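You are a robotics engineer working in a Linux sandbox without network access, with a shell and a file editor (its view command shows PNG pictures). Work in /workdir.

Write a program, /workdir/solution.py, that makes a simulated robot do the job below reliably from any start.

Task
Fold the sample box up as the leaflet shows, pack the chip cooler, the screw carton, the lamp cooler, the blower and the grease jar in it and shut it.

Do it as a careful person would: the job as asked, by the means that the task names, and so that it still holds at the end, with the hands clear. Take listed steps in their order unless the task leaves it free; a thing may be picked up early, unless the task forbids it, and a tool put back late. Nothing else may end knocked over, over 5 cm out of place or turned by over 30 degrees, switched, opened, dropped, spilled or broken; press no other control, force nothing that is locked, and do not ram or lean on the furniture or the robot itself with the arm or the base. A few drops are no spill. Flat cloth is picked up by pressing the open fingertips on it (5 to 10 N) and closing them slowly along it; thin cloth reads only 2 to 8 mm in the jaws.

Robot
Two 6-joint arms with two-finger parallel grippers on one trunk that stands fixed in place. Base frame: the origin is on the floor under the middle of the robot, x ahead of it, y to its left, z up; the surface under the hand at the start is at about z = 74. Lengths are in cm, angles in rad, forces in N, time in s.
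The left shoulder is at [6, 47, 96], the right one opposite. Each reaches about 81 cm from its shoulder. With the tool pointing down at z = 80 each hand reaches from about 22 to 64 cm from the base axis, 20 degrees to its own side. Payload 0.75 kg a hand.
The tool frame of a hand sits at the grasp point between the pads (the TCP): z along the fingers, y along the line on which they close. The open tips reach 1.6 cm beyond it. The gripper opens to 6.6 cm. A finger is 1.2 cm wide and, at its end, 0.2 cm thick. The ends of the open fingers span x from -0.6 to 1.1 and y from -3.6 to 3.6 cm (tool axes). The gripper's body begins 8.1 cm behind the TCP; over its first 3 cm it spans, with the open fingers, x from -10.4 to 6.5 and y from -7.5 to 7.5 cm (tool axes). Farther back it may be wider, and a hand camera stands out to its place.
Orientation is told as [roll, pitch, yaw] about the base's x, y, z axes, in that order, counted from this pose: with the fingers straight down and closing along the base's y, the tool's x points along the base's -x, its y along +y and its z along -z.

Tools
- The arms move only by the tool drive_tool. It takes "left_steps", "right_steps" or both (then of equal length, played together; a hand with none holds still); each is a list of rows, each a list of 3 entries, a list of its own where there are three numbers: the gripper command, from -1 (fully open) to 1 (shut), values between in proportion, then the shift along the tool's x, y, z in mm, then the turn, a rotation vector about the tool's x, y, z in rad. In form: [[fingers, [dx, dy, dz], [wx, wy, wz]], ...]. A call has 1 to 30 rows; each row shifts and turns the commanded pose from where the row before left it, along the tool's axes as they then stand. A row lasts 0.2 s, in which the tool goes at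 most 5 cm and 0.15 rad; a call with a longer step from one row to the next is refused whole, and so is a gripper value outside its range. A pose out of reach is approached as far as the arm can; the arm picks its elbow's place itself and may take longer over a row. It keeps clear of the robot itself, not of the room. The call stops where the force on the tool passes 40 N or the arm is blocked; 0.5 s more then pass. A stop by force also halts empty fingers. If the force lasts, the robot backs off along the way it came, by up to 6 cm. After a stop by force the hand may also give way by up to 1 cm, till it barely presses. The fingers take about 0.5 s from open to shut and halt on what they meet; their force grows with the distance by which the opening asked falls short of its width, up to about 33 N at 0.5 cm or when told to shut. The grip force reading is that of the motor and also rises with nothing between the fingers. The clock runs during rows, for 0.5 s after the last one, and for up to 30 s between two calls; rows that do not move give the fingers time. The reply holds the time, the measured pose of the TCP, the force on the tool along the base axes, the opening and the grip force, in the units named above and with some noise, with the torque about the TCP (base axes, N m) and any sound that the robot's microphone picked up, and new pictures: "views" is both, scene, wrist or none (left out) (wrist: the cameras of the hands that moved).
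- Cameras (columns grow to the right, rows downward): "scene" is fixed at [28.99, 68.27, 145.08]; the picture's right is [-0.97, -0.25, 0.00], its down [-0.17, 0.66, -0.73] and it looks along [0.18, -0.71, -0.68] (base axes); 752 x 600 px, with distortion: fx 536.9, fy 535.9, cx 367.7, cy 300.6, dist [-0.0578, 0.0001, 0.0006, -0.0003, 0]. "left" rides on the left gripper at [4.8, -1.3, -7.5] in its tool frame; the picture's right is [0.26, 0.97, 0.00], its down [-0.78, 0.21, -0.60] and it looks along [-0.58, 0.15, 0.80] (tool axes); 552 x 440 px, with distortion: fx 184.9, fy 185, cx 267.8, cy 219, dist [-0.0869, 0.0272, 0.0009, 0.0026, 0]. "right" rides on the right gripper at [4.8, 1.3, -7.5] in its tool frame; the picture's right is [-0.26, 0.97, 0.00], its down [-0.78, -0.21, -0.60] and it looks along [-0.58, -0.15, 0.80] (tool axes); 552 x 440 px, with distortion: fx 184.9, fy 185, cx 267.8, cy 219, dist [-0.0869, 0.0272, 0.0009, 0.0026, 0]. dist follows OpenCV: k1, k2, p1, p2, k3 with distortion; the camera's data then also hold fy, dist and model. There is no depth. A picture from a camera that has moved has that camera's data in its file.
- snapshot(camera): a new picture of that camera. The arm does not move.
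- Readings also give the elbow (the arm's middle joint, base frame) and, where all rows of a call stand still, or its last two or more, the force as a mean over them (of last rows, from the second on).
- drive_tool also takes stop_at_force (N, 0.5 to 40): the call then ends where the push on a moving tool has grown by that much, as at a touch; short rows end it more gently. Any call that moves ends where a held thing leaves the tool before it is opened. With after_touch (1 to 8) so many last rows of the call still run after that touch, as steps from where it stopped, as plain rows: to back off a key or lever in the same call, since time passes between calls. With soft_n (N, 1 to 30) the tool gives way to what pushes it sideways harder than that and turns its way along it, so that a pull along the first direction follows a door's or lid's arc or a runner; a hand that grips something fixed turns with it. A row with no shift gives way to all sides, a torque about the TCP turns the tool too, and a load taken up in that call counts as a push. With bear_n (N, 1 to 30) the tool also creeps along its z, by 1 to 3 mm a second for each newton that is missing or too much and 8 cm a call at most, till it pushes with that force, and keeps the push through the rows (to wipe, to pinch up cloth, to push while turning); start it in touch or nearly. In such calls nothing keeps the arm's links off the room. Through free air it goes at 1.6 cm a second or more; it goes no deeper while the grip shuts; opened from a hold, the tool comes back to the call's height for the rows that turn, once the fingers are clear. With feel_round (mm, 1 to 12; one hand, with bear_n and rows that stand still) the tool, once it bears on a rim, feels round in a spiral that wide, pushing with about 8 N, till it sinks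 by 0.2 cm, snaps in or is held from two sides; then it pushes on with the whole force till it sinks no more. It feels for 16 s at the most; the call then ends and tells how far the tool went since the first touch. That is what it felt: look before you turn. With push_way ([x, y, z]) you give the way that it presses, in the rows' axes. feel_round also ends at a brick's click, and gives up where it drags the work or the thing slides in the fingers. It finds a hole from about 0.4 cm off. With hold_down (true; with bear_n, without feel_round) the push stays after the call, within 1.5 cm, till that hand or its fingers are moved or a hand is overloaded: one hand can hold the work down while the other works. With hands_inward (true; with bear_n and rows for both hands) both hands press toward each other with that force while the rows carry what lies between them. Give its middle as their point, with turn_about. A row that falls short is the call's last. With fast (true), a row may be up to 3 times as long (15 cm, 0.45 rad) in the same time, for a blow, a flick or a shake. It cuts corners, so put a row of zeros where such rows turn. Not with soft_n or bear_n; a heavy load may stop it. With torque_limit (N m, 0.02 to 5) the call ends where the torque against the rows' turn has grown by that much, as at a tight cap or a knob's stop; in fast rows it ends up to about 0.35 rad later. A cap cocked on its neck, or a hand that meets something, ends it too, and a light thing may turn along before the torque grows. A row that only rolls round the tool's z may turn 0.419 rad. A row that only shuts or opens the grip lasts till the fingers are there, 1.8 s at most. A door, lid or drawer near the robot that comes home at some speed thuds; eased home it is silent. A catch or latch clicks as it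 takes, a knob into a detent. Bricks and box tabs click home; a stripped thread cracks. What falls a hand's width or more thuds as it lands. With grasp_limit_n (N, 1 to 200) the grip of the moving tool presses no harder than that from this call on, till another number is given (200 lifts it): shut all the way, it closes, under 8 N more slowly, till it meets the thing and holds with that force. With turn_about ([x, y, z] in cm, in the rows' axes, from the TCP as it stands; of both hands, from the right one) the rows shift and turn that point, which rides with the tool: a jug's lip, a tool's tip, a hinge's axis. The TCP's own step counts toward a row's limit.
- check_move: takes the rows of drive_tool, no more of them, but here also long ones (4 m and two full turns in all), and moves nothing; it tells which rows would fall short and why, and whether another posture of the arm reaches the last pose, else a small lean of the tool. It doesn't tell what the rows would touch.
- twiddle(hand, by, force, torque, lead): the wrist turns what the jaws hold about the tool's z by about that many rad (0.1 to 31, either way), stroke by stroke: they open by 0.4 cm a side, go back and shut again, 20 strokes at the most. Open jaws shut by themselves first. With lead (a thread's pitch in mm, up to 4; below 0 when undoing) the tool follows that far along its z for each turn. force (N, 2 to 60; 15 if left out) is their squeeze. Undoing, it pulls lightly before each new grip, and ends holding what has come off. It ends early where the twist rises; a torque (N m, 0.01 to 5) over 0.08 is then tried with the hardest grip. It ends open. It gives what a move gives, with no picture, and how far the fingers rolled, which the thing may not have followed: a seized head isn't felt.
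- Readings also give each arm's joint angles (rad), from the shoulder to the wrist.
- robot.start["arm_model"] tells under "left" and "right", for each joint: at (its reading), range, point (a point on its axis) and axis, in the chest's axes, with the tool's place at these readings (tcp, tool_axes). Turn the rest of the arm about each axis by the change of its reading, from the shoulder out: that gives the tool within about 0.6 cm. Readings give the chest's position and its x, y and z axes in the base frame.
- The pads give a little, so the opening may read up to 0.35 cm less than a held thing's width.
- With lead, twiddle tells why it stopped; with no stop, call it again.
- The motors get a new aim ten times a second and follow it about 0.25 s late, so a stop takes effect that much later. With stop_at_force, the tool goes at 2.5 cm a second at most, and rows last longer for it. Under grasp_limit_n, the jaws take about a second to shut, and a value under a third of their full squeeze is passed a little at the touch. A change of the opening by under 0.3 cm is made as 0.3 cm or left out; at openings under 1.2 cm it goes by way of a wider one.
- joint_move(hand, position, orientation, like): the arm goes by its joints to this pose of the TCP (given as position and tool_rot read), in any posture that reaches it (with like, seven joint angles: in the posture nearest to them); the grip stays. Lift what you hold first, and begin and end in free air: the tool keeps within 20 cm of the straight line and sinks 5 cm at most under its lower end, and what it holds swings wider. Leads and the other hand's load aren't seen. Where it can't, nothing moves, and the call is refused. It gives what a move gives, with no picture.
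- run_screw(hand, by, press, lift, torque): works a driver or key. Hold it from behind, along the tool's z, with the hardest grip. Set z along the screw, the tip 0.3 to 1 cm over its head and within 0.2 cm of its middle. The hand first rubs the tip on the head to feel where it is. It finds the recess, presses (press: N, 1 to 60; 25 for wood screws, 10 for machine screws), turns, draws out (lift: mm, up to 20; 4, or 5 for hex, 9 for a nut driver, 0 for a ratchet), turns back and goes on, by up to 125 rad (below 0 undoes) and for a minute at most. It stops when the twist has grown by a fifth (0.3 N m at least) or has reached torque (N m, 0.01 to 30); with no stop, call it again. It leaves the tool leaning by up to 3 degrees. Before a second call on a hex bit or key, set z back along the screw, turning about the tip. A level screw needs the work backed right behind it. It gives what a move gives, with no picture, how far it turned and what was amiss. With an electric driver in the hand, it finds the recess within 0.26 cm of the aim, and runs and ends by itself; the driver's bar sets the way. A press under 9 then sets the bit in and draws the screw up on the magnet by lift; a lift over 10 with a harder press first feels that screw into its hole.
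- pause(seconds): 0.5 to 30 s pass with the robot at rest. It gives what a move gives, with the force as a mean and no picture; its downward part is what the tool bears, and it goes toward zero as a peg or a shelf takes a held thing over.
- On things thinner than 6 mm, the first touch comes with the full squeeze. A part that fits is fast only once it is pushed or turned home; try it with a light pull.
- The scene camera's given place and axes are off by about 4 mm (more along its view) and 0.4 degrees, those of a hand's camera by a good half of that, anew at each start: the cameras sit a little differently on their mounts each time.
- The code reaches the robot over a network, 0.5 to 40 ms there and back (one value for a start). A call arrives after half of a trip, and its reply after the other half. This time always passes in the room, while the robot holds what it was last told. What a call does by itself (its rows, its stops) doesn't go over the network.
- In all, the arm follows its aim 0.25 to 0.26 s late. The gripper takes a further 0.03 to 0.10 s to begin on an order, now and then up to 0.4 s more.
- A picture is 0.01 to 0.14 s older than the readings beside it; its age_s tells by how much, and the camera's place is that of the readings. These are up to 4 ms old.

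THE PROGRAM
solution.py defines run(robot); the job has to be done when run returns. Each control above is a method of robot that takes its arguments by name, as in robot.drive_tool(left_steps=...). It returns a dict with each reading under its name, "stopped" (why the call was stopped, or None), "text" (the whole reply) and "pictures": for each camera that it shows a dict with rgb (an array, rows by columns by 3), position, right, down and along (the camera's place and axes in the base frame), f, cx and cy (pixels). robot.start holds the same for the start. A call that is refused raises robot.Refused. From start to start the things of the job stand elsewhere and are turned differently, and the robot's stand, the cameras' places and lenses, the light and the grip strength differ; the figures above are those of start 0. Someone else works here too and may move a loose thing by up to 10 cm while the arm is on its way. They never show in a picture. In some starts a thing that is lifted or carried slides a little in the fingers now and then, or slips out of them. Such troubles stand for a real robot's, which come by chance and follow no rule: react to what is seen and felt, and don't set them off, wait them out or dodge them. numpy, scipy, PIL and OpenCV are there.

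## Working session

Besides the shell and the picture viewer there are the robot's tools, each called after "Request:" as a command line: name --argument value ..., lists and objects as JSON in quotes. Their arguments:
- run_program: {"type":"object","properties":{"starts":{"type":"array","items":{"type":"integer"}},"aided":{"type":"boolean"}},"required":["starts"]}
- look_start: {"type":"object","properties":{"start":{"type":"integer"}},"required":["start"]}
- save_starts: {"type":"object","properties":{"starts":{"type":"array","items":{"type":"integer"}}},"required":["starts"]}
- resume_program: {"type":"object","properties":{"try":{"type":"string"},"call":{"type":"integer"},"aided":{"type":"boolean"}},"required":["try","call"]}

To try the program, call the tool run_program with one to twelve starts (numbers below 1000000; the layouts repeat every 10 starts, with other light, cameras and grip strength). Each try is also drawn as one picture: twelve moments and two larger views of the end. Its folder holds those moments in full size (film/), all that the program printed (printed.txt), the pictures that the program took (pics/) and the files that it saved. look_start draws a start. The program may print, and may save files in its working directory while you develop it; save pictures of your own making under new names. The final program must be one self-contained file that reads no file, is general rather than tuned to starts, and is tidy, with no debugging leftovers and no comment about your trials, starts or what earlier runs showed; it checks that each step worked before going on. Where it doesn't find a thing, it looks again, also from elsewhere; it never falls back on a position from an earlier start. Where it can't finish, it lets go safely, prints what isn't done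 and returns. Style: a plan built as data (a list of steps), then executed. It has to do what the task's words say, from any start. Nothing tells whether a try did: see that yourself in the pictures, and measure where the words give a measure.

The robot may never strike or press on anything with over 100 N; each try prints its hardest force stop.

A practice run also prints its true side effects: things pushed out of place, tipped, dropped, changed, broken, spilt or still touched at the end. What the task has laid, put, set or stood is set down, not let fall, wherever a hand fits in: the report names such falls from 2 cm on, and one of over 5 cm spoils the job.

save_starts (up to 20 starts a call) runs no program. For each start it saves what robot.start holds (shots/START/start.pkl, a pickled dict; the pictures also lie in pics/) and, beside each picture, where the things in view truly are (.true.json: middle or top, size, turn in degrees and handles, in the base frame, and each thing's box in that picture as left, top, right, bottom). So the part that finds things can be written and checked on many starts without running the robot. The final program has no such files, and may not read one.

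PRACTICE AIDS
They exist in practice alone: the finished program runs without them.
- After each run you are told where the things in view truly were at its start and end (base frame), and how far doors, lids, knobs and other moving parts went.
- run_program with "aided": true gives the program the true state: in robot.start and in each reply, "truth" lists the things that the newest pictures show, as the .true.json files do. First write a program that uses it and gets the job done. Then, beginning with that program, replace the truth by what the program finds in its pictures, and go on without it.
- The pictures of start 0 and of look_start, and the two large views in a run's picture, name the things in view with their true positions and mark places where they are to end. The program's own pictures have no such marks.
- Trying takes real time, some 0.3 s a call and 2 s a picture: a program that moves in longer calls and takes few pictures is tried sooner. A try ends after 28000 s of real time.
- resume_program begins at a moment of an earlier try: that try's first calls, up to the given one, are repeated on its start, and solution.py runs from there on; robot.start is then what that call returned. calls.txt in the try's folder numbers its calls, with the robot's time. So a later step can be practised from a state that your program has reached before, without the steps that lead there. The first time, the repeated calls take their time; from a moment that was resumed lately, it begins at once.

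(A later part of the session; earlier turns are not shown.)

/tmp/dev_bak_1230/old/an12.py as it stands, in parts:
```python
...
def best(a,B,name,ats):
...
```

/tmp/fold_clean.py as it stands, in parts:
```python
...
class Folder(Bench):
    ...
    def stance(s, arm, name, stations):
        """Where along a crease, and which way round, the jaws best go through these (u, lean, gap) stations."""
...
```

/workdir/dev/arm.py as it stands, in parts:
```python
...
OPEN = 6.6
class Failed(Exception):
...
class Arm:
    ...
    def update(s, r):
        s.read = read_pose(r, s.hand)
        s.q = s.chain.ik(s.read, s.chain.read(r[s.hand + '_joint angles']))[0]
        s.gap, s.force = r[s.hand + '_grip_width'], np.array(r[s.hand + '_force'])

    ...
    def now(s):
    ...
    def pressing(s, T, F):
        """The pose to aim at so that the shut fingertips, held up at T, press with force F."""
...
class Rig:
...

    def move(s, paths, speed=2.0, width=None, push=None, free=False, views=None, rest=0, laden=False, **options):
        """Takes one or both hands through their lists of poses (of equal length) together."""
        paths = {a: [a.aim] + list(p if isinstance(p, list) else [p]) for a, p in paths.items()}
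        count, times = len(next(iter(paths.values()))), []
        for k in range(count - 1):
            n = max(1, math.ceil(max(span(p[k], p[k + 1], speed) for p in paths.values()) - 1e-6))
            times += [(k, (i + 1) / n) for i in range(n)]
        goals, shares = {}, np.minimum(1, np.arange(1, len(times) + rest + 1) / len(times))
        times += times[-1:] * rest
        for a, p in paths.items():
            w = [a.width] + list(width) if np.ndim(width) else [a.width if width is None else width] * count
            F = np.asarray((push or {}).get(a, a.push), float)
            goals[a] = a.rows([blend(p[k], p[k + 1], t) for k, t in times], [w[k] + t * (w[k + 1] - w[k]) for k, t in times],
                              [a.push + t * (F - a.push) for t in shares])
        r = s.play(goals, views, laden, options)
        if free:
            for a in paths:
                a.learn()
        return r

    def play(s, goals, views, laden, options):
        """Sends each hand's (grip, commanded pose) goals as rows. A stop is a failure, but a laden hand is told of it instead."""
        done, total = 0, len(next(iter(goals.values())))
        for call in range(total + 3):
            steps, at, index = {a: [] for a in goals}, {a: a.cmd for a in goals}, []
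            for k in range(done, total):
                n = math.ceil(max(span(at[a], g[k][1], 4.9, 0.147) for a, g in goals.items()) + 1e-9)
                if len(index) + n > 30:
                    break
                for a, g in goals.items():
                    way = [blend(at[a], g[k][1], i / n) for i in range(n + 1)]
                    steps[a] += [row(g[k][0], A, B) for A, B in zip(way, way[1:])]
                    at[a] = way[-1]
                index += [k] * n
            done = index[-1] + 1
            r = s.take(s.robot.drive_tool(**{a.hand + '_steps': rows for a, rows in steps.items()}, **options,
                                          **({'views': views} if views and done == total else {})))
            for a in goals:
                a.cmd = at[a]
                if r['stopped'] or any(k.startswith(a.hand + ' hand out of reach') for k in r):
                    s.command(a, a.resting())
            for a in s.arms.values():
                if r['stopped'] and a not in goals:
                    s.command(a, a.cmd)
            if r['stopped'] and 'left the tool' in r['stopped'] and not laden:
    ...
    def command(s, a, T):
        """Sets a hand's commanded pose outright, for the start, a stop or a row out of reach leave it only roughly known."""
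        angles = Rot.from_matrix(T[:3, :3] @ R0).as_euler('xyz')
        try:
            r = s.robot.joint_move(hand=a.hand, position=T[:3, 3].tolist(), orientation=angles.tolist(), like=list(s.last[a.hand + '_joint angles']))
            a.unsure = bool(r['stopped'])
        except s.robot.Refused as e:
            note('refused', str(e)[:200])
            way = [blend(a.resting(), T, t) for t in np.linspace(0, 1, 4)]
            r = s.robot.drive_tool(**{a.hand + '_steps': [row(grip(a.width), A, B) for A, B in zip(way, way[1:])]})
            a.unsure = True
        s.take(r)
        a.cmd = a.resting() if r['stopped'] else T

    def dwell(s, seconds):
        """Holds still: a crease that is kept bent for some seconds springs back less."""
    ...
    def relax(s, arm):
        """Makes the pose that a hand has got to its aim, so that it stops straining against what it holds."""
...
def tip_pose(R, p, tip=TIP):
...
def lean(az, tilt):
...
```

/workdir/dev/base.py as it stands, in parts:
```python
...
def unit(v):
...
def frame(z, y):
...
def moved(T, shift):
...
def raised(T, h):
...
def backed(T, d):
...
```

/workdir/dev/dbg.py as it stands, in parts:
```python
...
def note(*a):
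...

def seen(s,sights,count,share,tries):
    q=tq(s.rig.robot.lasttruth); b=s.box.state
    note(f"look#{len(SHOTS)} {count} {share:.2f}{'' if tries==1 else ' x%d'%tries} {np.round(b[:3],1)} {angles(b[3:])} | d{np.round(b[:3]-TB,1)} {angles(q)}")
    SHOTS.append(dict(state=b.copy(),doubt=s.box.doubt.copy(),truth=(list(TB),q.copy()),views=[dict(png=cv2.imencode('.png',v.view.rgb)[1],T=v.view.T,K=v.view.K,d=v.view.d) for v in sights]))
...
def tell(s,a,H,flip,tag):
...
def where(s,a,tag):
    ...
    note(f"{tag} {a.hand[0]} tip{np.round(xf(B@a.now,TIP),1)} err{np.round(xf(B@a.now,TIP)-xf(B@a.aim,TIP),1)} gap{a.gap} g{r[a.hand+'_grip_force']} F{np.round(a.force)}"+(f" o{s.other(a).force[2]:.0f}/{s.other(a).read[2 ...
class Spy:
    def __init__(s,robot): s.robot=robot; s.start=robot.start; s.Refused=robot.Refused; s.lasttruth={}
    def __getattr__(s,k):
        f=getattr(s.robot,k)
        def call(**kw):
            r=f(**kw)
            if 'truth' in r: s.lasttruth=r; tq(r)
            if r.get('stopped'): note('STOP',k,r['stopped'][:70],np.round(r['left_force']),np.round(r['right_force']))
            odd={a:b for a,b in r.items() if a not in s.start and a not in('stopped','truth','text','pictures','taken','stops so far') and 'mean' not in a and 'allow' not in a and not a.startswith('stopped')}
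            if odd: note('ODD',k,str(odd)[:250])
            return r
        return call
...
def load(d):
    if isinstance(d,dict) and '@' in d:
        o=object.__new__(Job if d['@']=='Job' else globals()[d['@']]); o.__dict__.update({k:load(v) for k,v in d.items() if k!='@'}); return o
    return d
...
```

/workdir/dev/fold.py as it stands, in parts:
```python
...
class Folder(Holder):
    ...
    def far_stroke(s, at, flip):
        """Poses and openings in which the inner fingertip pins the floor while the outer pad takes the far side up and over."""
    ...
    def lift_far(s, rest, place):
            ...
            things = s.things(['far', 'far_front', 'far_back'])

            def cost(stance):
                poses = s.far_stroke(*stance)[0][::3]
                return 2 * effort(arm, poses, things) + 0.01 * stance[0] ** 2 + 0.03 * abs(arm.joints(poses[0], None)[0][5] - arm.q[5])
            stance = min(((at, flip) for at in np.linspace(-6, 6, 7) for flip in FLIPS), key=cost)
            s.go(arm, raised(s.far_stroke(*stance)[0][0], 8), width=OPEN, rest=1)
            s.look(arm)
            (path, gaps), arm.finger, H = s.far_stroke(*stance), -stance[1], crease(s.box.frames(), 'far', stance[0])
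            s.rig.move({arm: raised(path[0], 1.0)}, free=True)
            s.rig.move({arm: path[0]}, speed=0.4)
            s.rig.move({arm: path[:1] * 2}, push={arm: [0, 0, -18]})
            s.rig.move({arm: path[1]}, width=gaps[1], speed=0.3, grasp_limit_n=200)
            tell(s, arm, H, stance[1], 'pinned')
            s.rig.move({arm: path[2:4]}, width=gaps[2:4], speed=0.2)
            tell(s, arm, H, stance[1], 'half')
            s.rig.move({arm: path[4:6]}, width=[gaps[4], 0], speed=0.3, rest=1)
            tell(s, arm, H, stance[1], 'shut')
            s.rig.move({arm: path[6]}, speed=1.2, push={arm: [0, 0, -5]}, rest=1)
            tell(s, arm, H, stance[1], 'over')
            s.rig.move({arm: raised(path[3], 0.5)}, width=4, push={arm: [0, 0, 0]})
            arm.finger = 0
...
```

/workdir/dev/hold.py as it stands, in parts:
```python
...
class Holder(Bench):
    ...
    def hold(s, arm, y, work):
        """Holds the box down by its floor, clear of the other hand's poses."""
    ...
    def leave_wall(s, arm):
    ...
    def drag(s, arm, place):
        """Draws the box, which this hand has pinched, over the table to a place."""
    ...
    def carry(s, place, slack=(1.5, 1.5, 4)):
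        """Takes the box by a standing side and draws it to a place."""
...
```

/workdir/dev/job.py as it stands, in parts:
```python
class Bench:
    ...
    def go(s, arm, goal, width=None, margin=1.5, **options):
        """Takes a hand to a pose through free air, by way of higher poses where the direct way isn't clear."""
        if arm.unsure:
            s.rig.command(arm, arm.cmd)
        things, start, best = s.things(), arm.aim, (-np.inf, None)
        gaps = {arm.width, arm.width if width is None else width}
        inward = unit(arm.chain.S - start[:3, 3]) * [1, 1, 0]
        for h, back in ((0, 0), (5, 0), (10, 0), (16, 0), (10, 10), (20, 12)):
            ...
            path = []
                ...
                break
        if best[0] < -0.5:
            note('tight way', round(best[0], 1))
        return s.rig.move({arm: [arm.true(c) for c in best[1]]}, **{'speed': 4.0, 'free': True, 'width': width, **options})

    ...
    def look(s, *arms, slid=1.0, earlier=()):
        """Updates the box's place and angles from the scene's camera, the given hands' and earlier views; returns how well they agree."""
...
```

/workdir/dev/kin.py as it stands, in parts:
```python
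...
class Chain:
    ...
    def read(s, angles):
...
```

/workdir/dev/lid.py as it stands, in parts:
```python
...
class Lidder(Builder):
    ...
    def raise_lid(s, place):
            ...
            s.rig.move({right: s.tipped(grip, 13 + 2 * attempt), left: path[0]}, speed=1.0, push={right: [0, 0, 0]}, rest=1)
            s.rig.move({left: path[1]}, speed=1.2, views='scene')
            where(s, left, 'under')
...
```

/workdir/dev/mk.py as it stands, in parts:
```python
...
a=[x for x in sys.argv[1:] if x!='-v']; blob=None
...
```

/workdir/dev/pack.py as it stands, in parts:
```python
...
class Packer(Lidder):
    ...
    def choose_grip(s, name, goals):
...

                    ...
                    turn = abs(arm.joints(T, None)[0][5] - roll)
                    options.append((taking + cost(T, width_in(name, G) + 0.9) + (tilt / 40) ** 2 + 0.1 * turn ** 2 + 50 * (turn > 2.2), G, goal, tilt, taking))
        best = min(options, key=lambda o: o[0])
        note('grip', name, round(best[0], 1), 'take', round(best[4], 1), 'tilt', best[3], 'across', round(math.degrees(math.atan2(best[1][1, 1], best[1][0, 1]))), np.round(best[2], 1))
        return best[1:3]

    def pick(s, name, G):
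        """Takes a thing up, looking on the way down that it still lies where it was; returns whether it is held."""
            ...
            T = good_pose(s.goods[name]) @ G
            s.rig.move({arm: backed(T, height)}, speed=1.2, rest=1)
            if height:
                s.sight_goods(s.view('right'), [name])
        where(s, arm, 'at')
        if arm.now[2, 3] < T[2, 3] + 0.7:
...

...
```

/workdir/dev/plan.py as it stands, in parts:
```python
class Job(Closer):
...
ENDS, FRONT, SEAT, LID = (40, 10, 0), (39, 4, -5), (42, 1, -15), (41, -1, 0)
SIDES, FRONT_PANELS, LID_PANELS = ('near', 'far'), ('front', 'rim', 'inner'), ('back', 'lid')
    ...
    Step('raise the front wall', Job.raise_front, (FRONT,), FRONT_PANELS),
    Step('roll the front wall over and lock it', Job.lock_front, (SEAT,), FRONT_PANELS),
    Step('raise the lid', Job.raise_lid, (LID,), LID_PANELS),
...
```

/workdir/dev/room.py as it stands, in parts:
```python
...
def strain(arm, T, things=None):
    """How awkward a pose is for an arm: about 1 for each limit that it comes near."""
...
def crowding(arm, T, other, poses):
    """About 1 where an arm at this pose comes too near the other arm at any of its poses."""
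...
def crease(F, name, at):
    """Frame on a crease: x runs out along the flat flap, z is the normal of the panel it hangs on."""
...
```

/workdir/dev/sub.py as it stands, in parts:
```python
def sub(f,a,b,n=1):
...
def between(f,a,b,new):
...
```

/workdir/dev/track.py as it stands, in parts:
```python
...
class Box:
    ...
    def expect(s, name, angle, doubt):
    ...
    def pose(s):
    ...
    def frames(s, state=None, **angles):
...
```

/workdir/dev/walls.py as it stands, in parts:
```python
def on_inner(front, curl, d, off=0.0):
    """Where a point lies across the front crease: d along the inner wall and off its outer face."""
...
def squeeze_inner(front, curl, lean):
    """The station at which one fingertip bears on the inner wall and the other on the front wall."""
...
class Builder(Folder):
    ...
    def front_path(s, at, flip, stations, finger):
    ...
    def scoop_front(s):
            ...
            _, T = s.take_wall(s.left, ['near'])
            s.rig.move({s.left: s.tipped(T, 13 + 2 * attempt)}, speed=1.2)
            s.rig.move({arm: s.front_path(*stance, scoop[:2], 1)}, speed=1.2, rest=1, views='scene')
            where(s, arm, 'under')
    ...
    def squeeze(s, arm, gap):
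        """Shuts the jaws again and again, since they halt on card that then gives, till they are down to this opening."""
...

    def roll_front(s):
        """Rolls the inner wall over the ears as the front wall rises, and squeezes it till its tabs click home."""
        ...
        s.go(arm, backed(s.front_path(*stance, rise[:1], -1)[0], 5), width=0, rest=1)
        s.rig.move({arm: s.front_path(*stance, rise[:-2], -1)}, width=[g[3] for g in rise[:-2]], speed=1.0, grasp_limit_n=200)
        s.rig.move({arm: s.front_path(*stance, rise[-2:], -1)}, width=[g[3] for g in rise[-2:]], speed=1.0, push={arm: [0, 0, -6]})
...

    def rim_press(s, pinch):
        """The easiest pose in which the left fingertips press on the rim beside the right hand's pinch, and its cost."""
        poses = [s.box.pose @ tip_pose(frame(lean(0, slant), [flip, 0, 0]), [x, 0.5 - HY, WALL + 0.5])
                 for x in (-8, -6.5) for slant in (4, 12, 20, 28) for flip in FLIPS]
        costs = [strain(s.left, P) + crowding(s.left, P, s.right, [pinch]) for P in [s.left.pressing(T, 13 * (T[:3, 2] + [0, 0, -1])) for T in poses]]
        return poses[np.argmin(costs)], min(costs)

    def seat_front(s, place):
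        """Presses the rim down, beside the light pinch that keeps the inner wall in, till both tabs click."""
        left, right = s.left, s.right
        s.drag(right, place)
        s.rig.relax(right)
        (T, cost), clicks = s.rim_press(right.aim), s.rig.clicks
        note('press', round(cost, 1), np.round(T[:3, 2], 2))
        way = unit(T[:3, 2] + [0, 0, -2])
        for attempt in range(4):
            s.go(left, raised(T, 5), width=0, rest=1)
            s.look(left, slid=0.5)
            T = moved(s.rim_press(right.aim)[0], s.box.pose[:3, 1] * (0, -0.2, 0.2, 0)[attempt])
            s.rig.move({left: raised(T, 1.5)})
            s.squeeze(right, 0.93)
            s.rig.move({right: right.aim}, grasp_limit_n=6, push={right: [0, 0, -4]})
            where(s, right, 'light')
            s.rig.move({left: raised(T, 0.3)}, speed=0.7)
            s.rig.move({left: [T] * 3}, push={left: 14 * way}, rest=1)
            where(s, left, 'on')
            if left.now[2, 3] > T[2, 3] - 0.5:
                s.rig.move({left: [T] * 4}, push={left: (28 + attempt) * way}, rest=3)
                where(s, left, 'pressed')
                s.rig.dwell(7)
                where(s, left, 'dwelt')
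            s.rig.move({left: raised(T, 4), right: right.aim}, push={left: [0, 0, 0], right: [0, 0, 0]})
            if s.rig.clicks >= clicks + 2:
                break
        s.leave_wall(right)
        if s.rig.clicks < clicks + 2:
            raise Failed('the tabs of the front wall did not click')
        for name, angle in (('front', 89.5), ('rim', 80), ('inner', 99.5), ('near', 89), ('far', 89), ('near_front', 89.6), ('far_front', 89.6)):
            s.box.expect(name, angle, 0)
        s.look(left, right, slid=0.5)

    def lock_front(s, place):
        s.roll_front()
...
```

```bash
cd /workdir/dev; cp -r /workdir/dev /tmp/dev_bak_1430; cat > /tmp/e.py <<'E'
from sub import *
sub('job.py',"""        if best[0] < -0.5:
            note('tight way', round(best[0], 1))
""","""        note_if(best[0] < -0.5, 'tight way', round(best[0], 1))
""")
sub('dbg.py',"def seen(s,","def note_if(c,*a):\n    if c: note(*a)\ndef seen(s,")
sub('arm.py',"free=False, views=None, rest=0","free=False, rest=0")
sub('arm.py',"s.play(goals, views, laden, options)","s.play(goals, laden, options)")
sub('arm.py',"def play(s, goals, views, laden, options)","def play(s, goals, laden, options)")
sub('arm.py',"""in steps.items()}, **options,
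                                          **({'views': views} if views and done == total else {})))""","in steps.items()}, **options))")
sub('arm.py',"""        except s.robot.Refused as e:
            note('refused', str(e)[:200])""","""        except s.robot.Refused:
            note('refused')""")
sub('walls.py',"speed=1.2, rest=1, views='scene')","speed=1.2, rest=1)")
sub('walls.py',"rest=1, views='scene')","rest=1)")
sub('lid.py',"speed=1.2, views='scene')","speed=1.2)")
sub('fold.py',"(path, gaps), arm.finger, H = s.far_stroke(*stance), -stance[1], crease(s.box.frames(), 'far', stance[0])","(path, gaps), arm.finger = s.far_stroke(*stance), -stance[1]")
t=open('fold.py').read().replace("tell(s, arm, H, stance[1], ","where(s, arm, "); open('fold.py','w').write(t)
sub('pack.py',"50 * (turn > 2.2), G, goal, tilt, taking))","50 * (turn > 2.2), G, goal))")
between('pack.py',"        best = min(options, key=lambda o: o[0])\n","    def pick(","""        note('grip', name, round(min(o[0] for o in options), 1))
        return min(options, key=lambda o: o[0])[1:]

""")
between('walls.py',"    def rim_press(","    def lock_front(",'''    def rim_press(s, pinch):
        """The easiest pose in which the left fingertips press on the rim beside the right hand's pinch."""
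        def cost(T):
            P = s.left.pressing(T, 13 * (T[:3, 2] + [0, 0, -1]))
            return strain(s.left, P) + crowding(s.left, P, s.right, [pinch])
        return min((s.box.pose @ tip_pose(frame(lean(0, slant), [flip, 0, 0]), [x, 0.5 - HY, WALL + 0.5])
                    for x in (-8, -6.5) for slant in (4, 12, 20, 28) for flip in FLIPS), key=cost)

    def ease_grip(s, arm):
        """Lightens a hard pinch; where the jaws leave that out as too small a change, they are asked to open a little."""
        s.rig.move({arm: arm.aim}, grasp_limit_n=6, push={arm: [0, 0, -4]})
        for more in (0.02, 0.08, 0.15):
            if arm.squeeze > 13:
                s.rig.move({arm: arm.aim}, width=arm.gap + more)

    def seat_front(s, place):
        """Presses the rim down, beside the light pinch that keeps the inner wall in, till both tabs click."""
        left, right = s.left, s.right
        s.drag(right, place)
        s.rig.relax(right)
        T, clicks = s.rim_press(right.aim), s.rig.clicks
        way = unit(T[:3, 2] + [0, 0, -2])
        for attempt in range(5):
            s.go(left, raised(T, 5), width=0, rest=1)
            s.look(left, slid=0.5)
            T = moved(s.rim_press(right.aim), s.box.pose[:3, 1] * (0, -0.2, 0.2, 0, 0)[attempt])
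            s.rig.move({left: raised(T, 1.5)})
            s.squeeze(right, 0.93)
            s.ease_grip(right)
            where(s, right, 'light')
            s.rig.move({left: raised(T, 0.3)}, speed=0.7)
            s.rig.move({left: [T] * 3}, push={left: 14 * way}, rest=1)
            where(s, left, 'on')
            if left.now[2, 3] > T[2, 3] - 0.5:
                s.rig.move({left: [T] * 4}, push={left: min(31, 28 + attempt) * way}, rest=3)
                where(s, left, 'pressed')
                s.rig.dwell(7)
                where(s, left, 'dwelt')
            s.rig.move({left: raised(T, 4), right: right.aim}, push={left: [0, 0, 0], right: [0, 0, 0]})
            if s.rig.clicks >= clicks + 2:
                break
        s.leave_wall(right)
        if s.rig.clicks < clicks + 2:
            raise Failed('the tabs of the front wall did not click')
        for name, angle in (('front', 89.5), ('rim', 80), ('inner', 99.5), ('near', 89), ('far', 89), ('near_front', 89.6), ('far_front', 89.6)):
            s.box.expect(name, angle, 0)
        s.look(left, right, slid=0.5)

''')
sub('arm.py',"s.gap, s.force = r[s.hand + '_grip_width'], np.array(r[s.hand + '_force'])","s.gap, s.squeeze = r[s.hand + '_grip_width'], r[s.hand + '_grip_force']")
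sub('dbg.py',"class Spy:","Arm.force=property(lambda a:np.array(BENCH[0].rig.last[a.hand+'_force']))\nclass Spy:")
sub('dbg.py',"o.__dict__.update({k:load(v) for k,v in d.items() if k!='@'})","o.__dict__.update({k:load(v) for k,v in d.items() if k not in('@','force')})")
E
python3 - <<'E'
import sys; sys.path.insert(0,'/workdir/dev'); exec(open('/tmp/e.py').read())
E
grep -n "\.force\b" *.py | grep -v dbg.py; grep -n "views" arm.py walls.py lid.py fold.py shut.py pack.py; cat sub.py; python3 -c "import pyflakes" ; python3 -c "import black"; python3 -c "import autopep8"; python3 -V
```

```text
pack.py:76:            s.rig.move({arm: T}, width=0, grasp_limit_n=GOODS[name].force, rest=1)
def sub(f,a,b,n=1):
    t=open('/workdir/dev/'+f).read(); assert t.count(a)>=1,(f,a); open('/workdir/dev/'+f,'w').write(t.replace(a,b) if n==0 else t.replace(a,b,n))
def between(f,a,b,new):
    t=open('/workdir/dev/'+f).read(); i=t.index(a); j=t.index(b,i) if b else len(t); open('/workdir/dev/'+f,'w').write(t[:i]+new+t[j:])
Python 3.13.15Traceback (most recent call last):
  File "<string>", line 1, in <module>
    import pyflakes
ModuleNotFoundError: No module named 'pyflakes'
Traceback (most recent call last):
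  File "<string>", line 1, in <module>
    import black
ModuleNotFoundError: No module named 'black'
Traceback (most recent call last):
  File "<string>", line 1, in <module>
    import autopep8
ModuleNotFoundError: No module named 'autopep8'
```

```bash
cd /workdir/dev; cat > /tmp/e.py <<'E'
from sub import *
sub('arm.py',"s.gap, s.squeeze = r","s.gap, s.grip_force = r")
sub('walls.py',"if arm.squeeze > 13","if arm.grip_force > 13")
between('walls.py',"    def roll_front(s):","        s.rig.move({arm: s.front_path(*stance, rise[:-2], -1)}",'''    def rise_stations(s):
        """The stations at which the front wall is taken up from where it stands, till the inner wall lies level over the ears."""
        front, curl = s.box['front'], s.box['rim'] + s.box['inner']
        if curl > 80:
            u, w, lean, gap = squeeze_inner(front, curl, -50)
            wide = (u - 0.5, w + 0.6, lean, min(OPEN, gap + 1.6))
            return [wide] + [squeeze_inner(*a) for a in ((front, curl, -50), (max(front, 72), curl, -46), (88, curl, -40), (90, max(curl, 92), -34))]
        pushes = (front, 45, 1.3, 1.2, 0), (front, 45, 1.3, 0.2, 0), (50, 48, 1.2, 0.2, 0), (70, 50, 1.4, 0.2, 3), (84, 54, 2.4, 0.2, 4.4)
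        return [(*on_inner(*a[:4]), -50, a[4]) for a in pushes] + [squeeze_inner(*a) for a in ((88, 60, -52), (89, 78, -46), (90, 92, -38))]

    def roll_front(s):
        """Rolls the inner wall over the ears as the front wall rises, and squeezes it till its tabs lie over their slots."""
        arm, stance, rise = s.right, (4.0, -1), s.rise_stations()
        down = [squeeze_inner(*a) for a in ((90, 115, -26), (90, 135, -16), (90, 155, -8), (90, 178, 0))]
        if not s.left.push.any():
            s.hold(s.left, 4.0, s.front_path(*stance, rise[::2], -1))
        s.go(arm, backed(s.front_path(*stance, rise[:1], -1)[0], 5), width=rise[0][3], rest=1)
''')
between('walls.py',"    def lock_front(",None,'''    def lock_front(s, rolling, seating):
        if s.box['front'] > 85 and s.box['rim'] + s.box['inner'] > 165:
            return
        if not s.left.push.any():
            s.carry(rolling)
        s.roll_front()
        s.seat_front(seating)
''')
sub('plan.py',"Job.lock_front, (SEAT,), FRONT_PANELS)","Job.lock_front, (FRONT, SEAT), FRONT_PANELS + SIDES)")
E
python3 - <<'E'
import sys; sys.path.insert(0,'/workdir/dev'); exec(open('/tmp/e.py').read())
E
cat > exp.py <<'E'
_seat=Job.seat_front
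def seat(s,place):
    if s.setbacks==0:
        s.drag(s.right,place); s.rig.relax(s.right); s.squeeze(s.right,0.93); s.ease_grip(s.right); where(s,s.right,'light'); s.rig.dwell(30); s.leave_wall(s.right); raise Failed('test')
    _seat(s,place)
Job.seat_front=seat
E
echo "$(cat parts.main) exp" > parts.txt; ./mk.py 12 102_start2 11; cp parts.main parts.txt
```

```text
resume 102_start2 ['236 450.7 s drive_tool'] 450.7
```

Request:
resume_program --try "102_start2" --call 236 --aided true

```text
start 2: the program ran to its end; ended at 650 s after 109 calls; force stops 0; side effects: none; picture: runs/108_start2/film.png
truly, at the start (base frame, cm): sample box middle [45.5, 3.9, 74.1], turned 0.0 degrees; chip cooler middle [34.9, -27.6, 75.2], turned -71.0 degrees; sample box inside top [45.5, 4.0, 74.3], turned 0.0 degrees; screw carton middle [46.1, -31.2, 75.1], turned -122.0 degrees; lamp cooler middle [48.9, -22.2, 75.2], turned -76.0 degrees; blower middle [59.6, -18.5, 75.0], turned -126.0 degrees; grease jar middle [57.7, -33.8, 75.4], turned -109.0 degrees; sample box left side middle [32.8, 3.9, 74.1], turned to 0.0 degrees (shut 90.0, open 0.0); sample box left back ear middle [32.9, 15.1, 74.1], turned to 0.0 degrees (shut 90.0, open 0.0); sample box left front ear middle [32.8, -7.4, 74.1], turned to -0.0 degrees (shut 90.0, open 0.0); sample box back wall middle [45.6, 15.1, 74.1], turned to -0.0 degrees (shut 90.0, open 0.0); sample box front wall middle [45.5, -7.4, 74.1], turned to -0.0 degrees (shut 90.0, open 0.0); sample box wall top middle [45.5, -10.3, 74.1], turned to -0.0 degrees (shut 90.0, open 0.0); sample box inner wall middle [45.5, -13.1, 74.1], turned to -0.0 degrees (shut 90.0, open 0.0); sample box left lid wing middle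 [33.9, 26.1, 74.1], turned to 0.0 degrees (shut 90.0, open 0.0); sample box right side middle [58.2, 3.8, 74.1], turned to 0.0 degrees (shut 90.0, open 0.0)
truly, at the end (base frame, cm): sample box middle [41.7, 1.0, 74.2], turned -14.0 degrees; chip cooler middle [34.9, -27.6, 75.2], turned -71.0 degrees; sample box inside top [41.8, 1.2, 74.3], turned -14.0 degrees; screw carton middle [46.1, -31.2, 75.1], turned -122.0 degrees; lamp cooler middle [48.9, -22.2, 75.2], turned -76.0 degrees; blower middle [59.6, -18.5, 75.0], turned -126.0 degrees; grease jar middle [57.7, -33.8, 75.4], turned -109.0 degrees; sample box wall top middle [39.6, -7.1, 79.3], turned to 80.7 degrees (shut 90.0, open 0.0); sample box inner wall middle [39.7, -6.7, 76.9], turned to 98.4 degrees (shut 90.0, open 0.0); sample box front wall middle [39.6, -7.4, 76.7], turned to 89.5 degrees (shut 90.0, open 0.0); sample box left side middle [31.9, 3.5, 76.7], turned to 89.8 degrees (shut 90.0, open 0.0); sample box right side middle [51.6, -1.6, 76.7], turned to 88.9 degrees (shut 90.0, open 0.0); sample box right back ear middle [51.0, 7.4, 76.8], turned to 85.6 degrees (shut 90.0, open 0.0); sample box left back ear middle [36.8, 11.1, 76.7], turned to 85.5 degrees (shut 90.0, open 0.0); sample box back wall middle [44.5, 11.9, 74.1], turned to -0.0 degrees (shut 90.0, open 0.0); sample box lid middle [47.2, 22.2, 74.1], turned to -0.0 degrees (shut 90.0, open 0.0)
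truly, parts that move: sample box left side turns from 90 (shut) to 0 (open) degrees: 0 at the start, 0 to 90.7 on the way, 89.8 at the end; sample box left back ear turns from 90 (shut) to 0 (open) degrees: 0 at the start, 0 to 85.7 on the way, 85.5 at the end; sample box left front ear turns from 90 (shut) to 0 (open) degrees: -0 at the start, -0 to 90.3 on the way, 89.6 at the end; sample box back wall turns from 90 (shut) to 0 (open) degrees: -0 at the start, -1.1 to -0 on the way, -0 at the end; sample box front wall turns from 90 (shut) to 0 (open) degrees: -0 at the start, -0 to 90.6 on the way, 89.5 at the end; sample box wall top turns from 90 (shut) to 0 (open) degrees: -0 at the start, -0 to 82.2 on the way, 80.7 at the end; sample box inner wall turns from 90 (shut) to 0 (open) degrees: -0 at the start, -0 to 125.1 on the way, 98.4 at the end; sample box left lid wing turns from 90 (shut) to 0 (open) degrees: 0 at the start, 0 to 0 on the way, 0 at the end
```

```bash
cd /workdir/dev; ./nn 108 11 12
```

```text
451 == 11 lock_front (39, 4, -5)
462 level r tip[4.2 -7.2 4.1] err[0.2 -0.3 -0.3] gap4.81 g1.7 F[-9. -10. 6.] o21/75.87 n84 f85 F88 R11 I87 [39.3 4.2 -5.] 
464 take ('far', 4.5, -1, -24) 1.6
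466 look0 381 0.99 n83 f86 F92 R10 I80 | d[0.2 0.1 -0.1] n84 f85 F90 R11 I86 
470 took l tip[10.4 4.3 2.2] err[0.2 -0.2 0.1] gap0.18 g32.3 F[-8. 6. 7.] o5/78.92 n84 f89 F90 R11 I86 [39.4 4.2 -6.] 
473 take ('near', 2, 1, 0) 0.1
476 look1 297 0.99 n83 f87 F91 R10 I81 | d[0.2 0. 0.3] n84 f87 F90 R11 I86 
480 took l tip[-10.2 2.1 1.8] err[-0. 0.1 -0.1] gap0.18 g33.4 F[1. -4. 8.] o5/78.86 n91 f86 F90 R11 I87 [39.4 4.2 -6.] 
485 shut r tip[4.2 -8.3 2.4] err[0.1 -0.1 0.5] gap0.86 g27.6 F[2. 1. 10.] n90 f87 F91 R54 I124 [39.5 4.3 -5.] 
492 shut r tip[4.1 -8.2 2.4] err[0. -0. -0.] gap0.81 g26.6 F[5. 6. 9.] n90 f88 F90 R59 I120 K-1 [41.4 1.7 -13.] 
494 light r tip[4.1 -8.4 2.2] err[0. -0.2 -0.2] gap1.04 g3.8 F[-1. -1. 8.] n90 f88 F90 R55 I121 [41.4 1.5 -14.] 
527 SETBACK test
555 look2 548 0.95 n85 f85 nF84 nB84 F52 R26 I120 | d[0.1 0. 0.4] n84 f86 F52 R33 I71 
555 look3 572 0.98 n85 f86 nB84 F52 R27 I80 | d[0.1 0.1 0.4] n84 f86 F52 R33 I71 
555 look4 407 0.71 n31 f46 F52 R34 I73 | d[0. 0. 0.1] n84 f86 F52 R33 I71 
555 look5 557 0.97 n85 f86 nB84 F52 R26 I81 | d[0.1 0. 0.4] n84 f86 F52 R33 I71 
555 take ('near', 0, 1, 0) 0.0
564 look6 306 0.98 n83 f85 F50 R27 I83 | d[0.1 -0. 0.6] n84 f86 F52 R33 I71 
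568 took l tip[-10.2 0.1 1.5] err[-0.1 0.1 -0.4] gap0.18 g33.0 F[0. 1. 3.] n89 f86 F52 R33 I71 [41.3 1.1 -14.] 
573 look7 248 0.89 n83 f85 nF84 F49 R28 I81 | d[0.2 0. 0.5] n84 f85 F52 R33 I70 
573 press left 0.0 tilt 10 gap 2.8
575 look8 319 0.91 n82 f87 nF84 F49 R29 I81 | d[0.2 0.1 0.4] n84 f85 F52 R33 I70 
580 held l tip[-2. 4. 0.3] err[-0. -0. 0.1] gap0.0 g25.7 F[10. -11. 22.] n84 f85 F52 R33 I70 [38.8 3.9 -6.] 
588 level r tip[4.1 -7.4 3.2] err[0.1 -0.4 -0.4] gap4.24 g0.7 F[-10. -10. 6.] o21/75.90 n86 f85 F83 R37 I82 [38.8 3.9 -6.] 
590 take ('far', 4.5, -1, -24) 1.6
592 look9 413 0.99 n84 f87 F90 R9 I80 | d[0.2 0. 0.5] n85 f85 F83 R37 I83 
596 took l tip[10.3 4.2 2.1] err[0.1 -0.3 -0.1] gap0.18 g33.3 F[-11. 8. 4.] o5/78.16 n85 f89 F83 R37 I83 [38.9 4. -6.] 
599 take ('near', 2, 1, 0) 0.1
602 look10 275 0.99 n84 f86 F88 R9 I80 | d[0.2 -0. -0.] n86 f86 F83 R37 I83 
607 took l tip[-10.1 2.2 1.6] err[0. 0.2 -0.3] gap0.18 g33.4 F[-1. 0. 5.] o4/78.06 n90 f86 F83 R38 I84 [39. 4. -6.] 
607 STOP drive_tool row 10 (right hand): the held thing left the tool; the comm [3. -5. 3.] [11. 15. 2.]
612 STOP drive_tool row 1 (right hand): the held thing left the tool; the comma [4. -6. 3.] [1. 1. -0.]
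618 shut r tip[4. -8.3 1.8] err[-0.1 -0. -0.1] gap0.81 g26.3 F[-13. -15. 4.] n90 f88 F91 R58 I121 [39. 4.1 -6.] 
625 look11 273 1.00 n90 f88 F91 R55 I122 | d[0.2 -0. 0.6] n90 f88 F90 R59 I120 
633 shut r tip[3.8 -8.5 1.8] err[0. -0. -0.] gap0.81 g26.0 F[5. 7. 8.] n90 f88 F90 R60 I120 [41.7 1.1 -14.] 
634 light r tip[3.8 -8.5 1.8] err[0. -0. -0.] gap0.86 g6.9 F[-5. -5. 6.] n90 f88 F90 R60 I119 [41.7 1.1 -14.] 
636 on l tip[-8.3 -8.3 5.8] err[-0.3 -0.2 0.2] gap0.0 g25.9 F[-0. -8. 17.] o6/77.37 n90 f88 F90 R61 I119 [41.7 1.1 -14.] 
638 pressed l tip[-8.3 -8.2 5.6] err[-0.3 -0.1 -0.] gap0.0 g25.7 F[1. -9. 25.] o4/77.21 n90 f89 [41.7 1. -14.] 
638 ODD pause {'heard': 'click, click'}
646 dwelt l tip[-8.3 -8.2 5.5] err[-0.3 -0. -0.1] gap0.0 g25.5 F[-1. -7. 26.] o4/77.13 n90 f89 F90 R82 I98 [41.7 1. -14.] 
650 look12 549 0.96 | d[0.5 -0.1 0.3] n90 f89 
```

```bash
cd /workdir/dev; python3 - <<'E'
from sub import *
sub('walls.py',"s.rig.move({arm: arm.aim}, grasp_limit_n=6, push={arm: [0, 0, -4]})","s.rig.move({arm: arm.aim}, grasp_limit_n=6, push={arm: [0, 0, -4]}, rest=3)")
sub('walls.py',"s.rig.move({arm: arm.aim}, width=arm.gap + more)","s.rig.move({arm: arm.aim}, width=arm.gap + more, rest=2)")
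E
cat > fin.py <<'E'
#!/usr/bin/env python3
"""fin.py: builds the final solution"""
import re,os,ast,io,tokenize,collections
os.chdir(os.path.dirname(os.path.abspath(__file__)))
HEAD=dict(kin='The arms',cam='Cameras',model='The box',arm='Moving the arms',see='Calibrating on the flat blank',track='Following the box as it is folded',
 goods='The things to pack',room='Clearances',job='The work',plan='The plan')
def section(p):
    t=''.join(l for l in open(p+'.py') if not re.match(r'\s*(note|note_if|seen|spotted|tell|where)\(',l)).strip('\n')+'\n'
    return (f'# ---- {HEAD[p]} '.ljust(100,'-')+'\n\n' if p in HEAD else '')+t
src=open('head.py').read()+'\n\n'.join(section(p) for p in open('parts.main').read().split()+['main'])
tree=ast.parse(src)
names=collections.Counter(t.string for t in tokenize.generate_tokens(io.StringIO(src).readline) if t.type==tokenize.NAME)
for n in ast.walk(tree):
    if isinstance(n,(ast.FunctionDef,ast.ClassDef)):
        if names[n.name]<2 and n.name not in('run','__init__','__getitem__'): print('unused def',n.name)
    if isinstance(n,ast.FunctionDef):
        st={x.id for x in ast.walk(n) if isinstance(x,ast.Name) and isinstance(x.ctx,ast.Store)}|{a.arg for a in n.args.args}
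        ld={x.id for x in ast.walk(n) if isinstance(x,ast.Name) and isinstance(x.ctx,ast.Load)}
        u=st-ld-{'_','s','attempt'}
        if u: print('unused in',n.name,u)
for n in tree.body:
    for x in ast.walk(n) if isinstance(n,(ast.Assign,ast.Import,ast.ImportFrom)) else []:
        k=x.id if isinstance(x,ast.Name) and isinstance(x.ctx,ast.Store) else (x.asname or x.name) if isinstance(x,ast.alias) else None
        if k and names[k]<2: print('unused global',k)
at=collections.Counter((x.attr,type(x.ctx).__name__) for x in ast.walk(tree) if isinstance(x,ast.Attribute))
print('write-only attrs',[a for a,c in at if c=='Store' and not at[a,'Load']])
open('../solution.py','w').write(src); print(len(src.splitlines()),'lines')
E
chmod +x fin.py; cat > head.py <<'E'
"""Folds the flat sample box up, packs the five things into it and shuts it.

The job is the list of steps PLAN at the end of this file. The flat blank serves first to calibrate the arms and
cameras; from then on a model of the box with one angle for each crease is fitted to the pictures after every fold.
Card springs back, so each crease is bent beyond its angle and held there for a while.

Lengths are in cm and forces in N; crease angles and yaws are in degrees. In the box's own frame x points to the
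far side, -y to the front wall and +y to the lid.
"""
E
./fin.py
```

```text
unused in play {'call'}
unused in survey_poses {'q'}
unused in lift_far {'stroke'}
unused in flap_turn {'at'}
write-only attrs ['range']
2124 lines
```

```bash
cd /workdir/dev; ./mk.py 99
```

```text
(no output)
```

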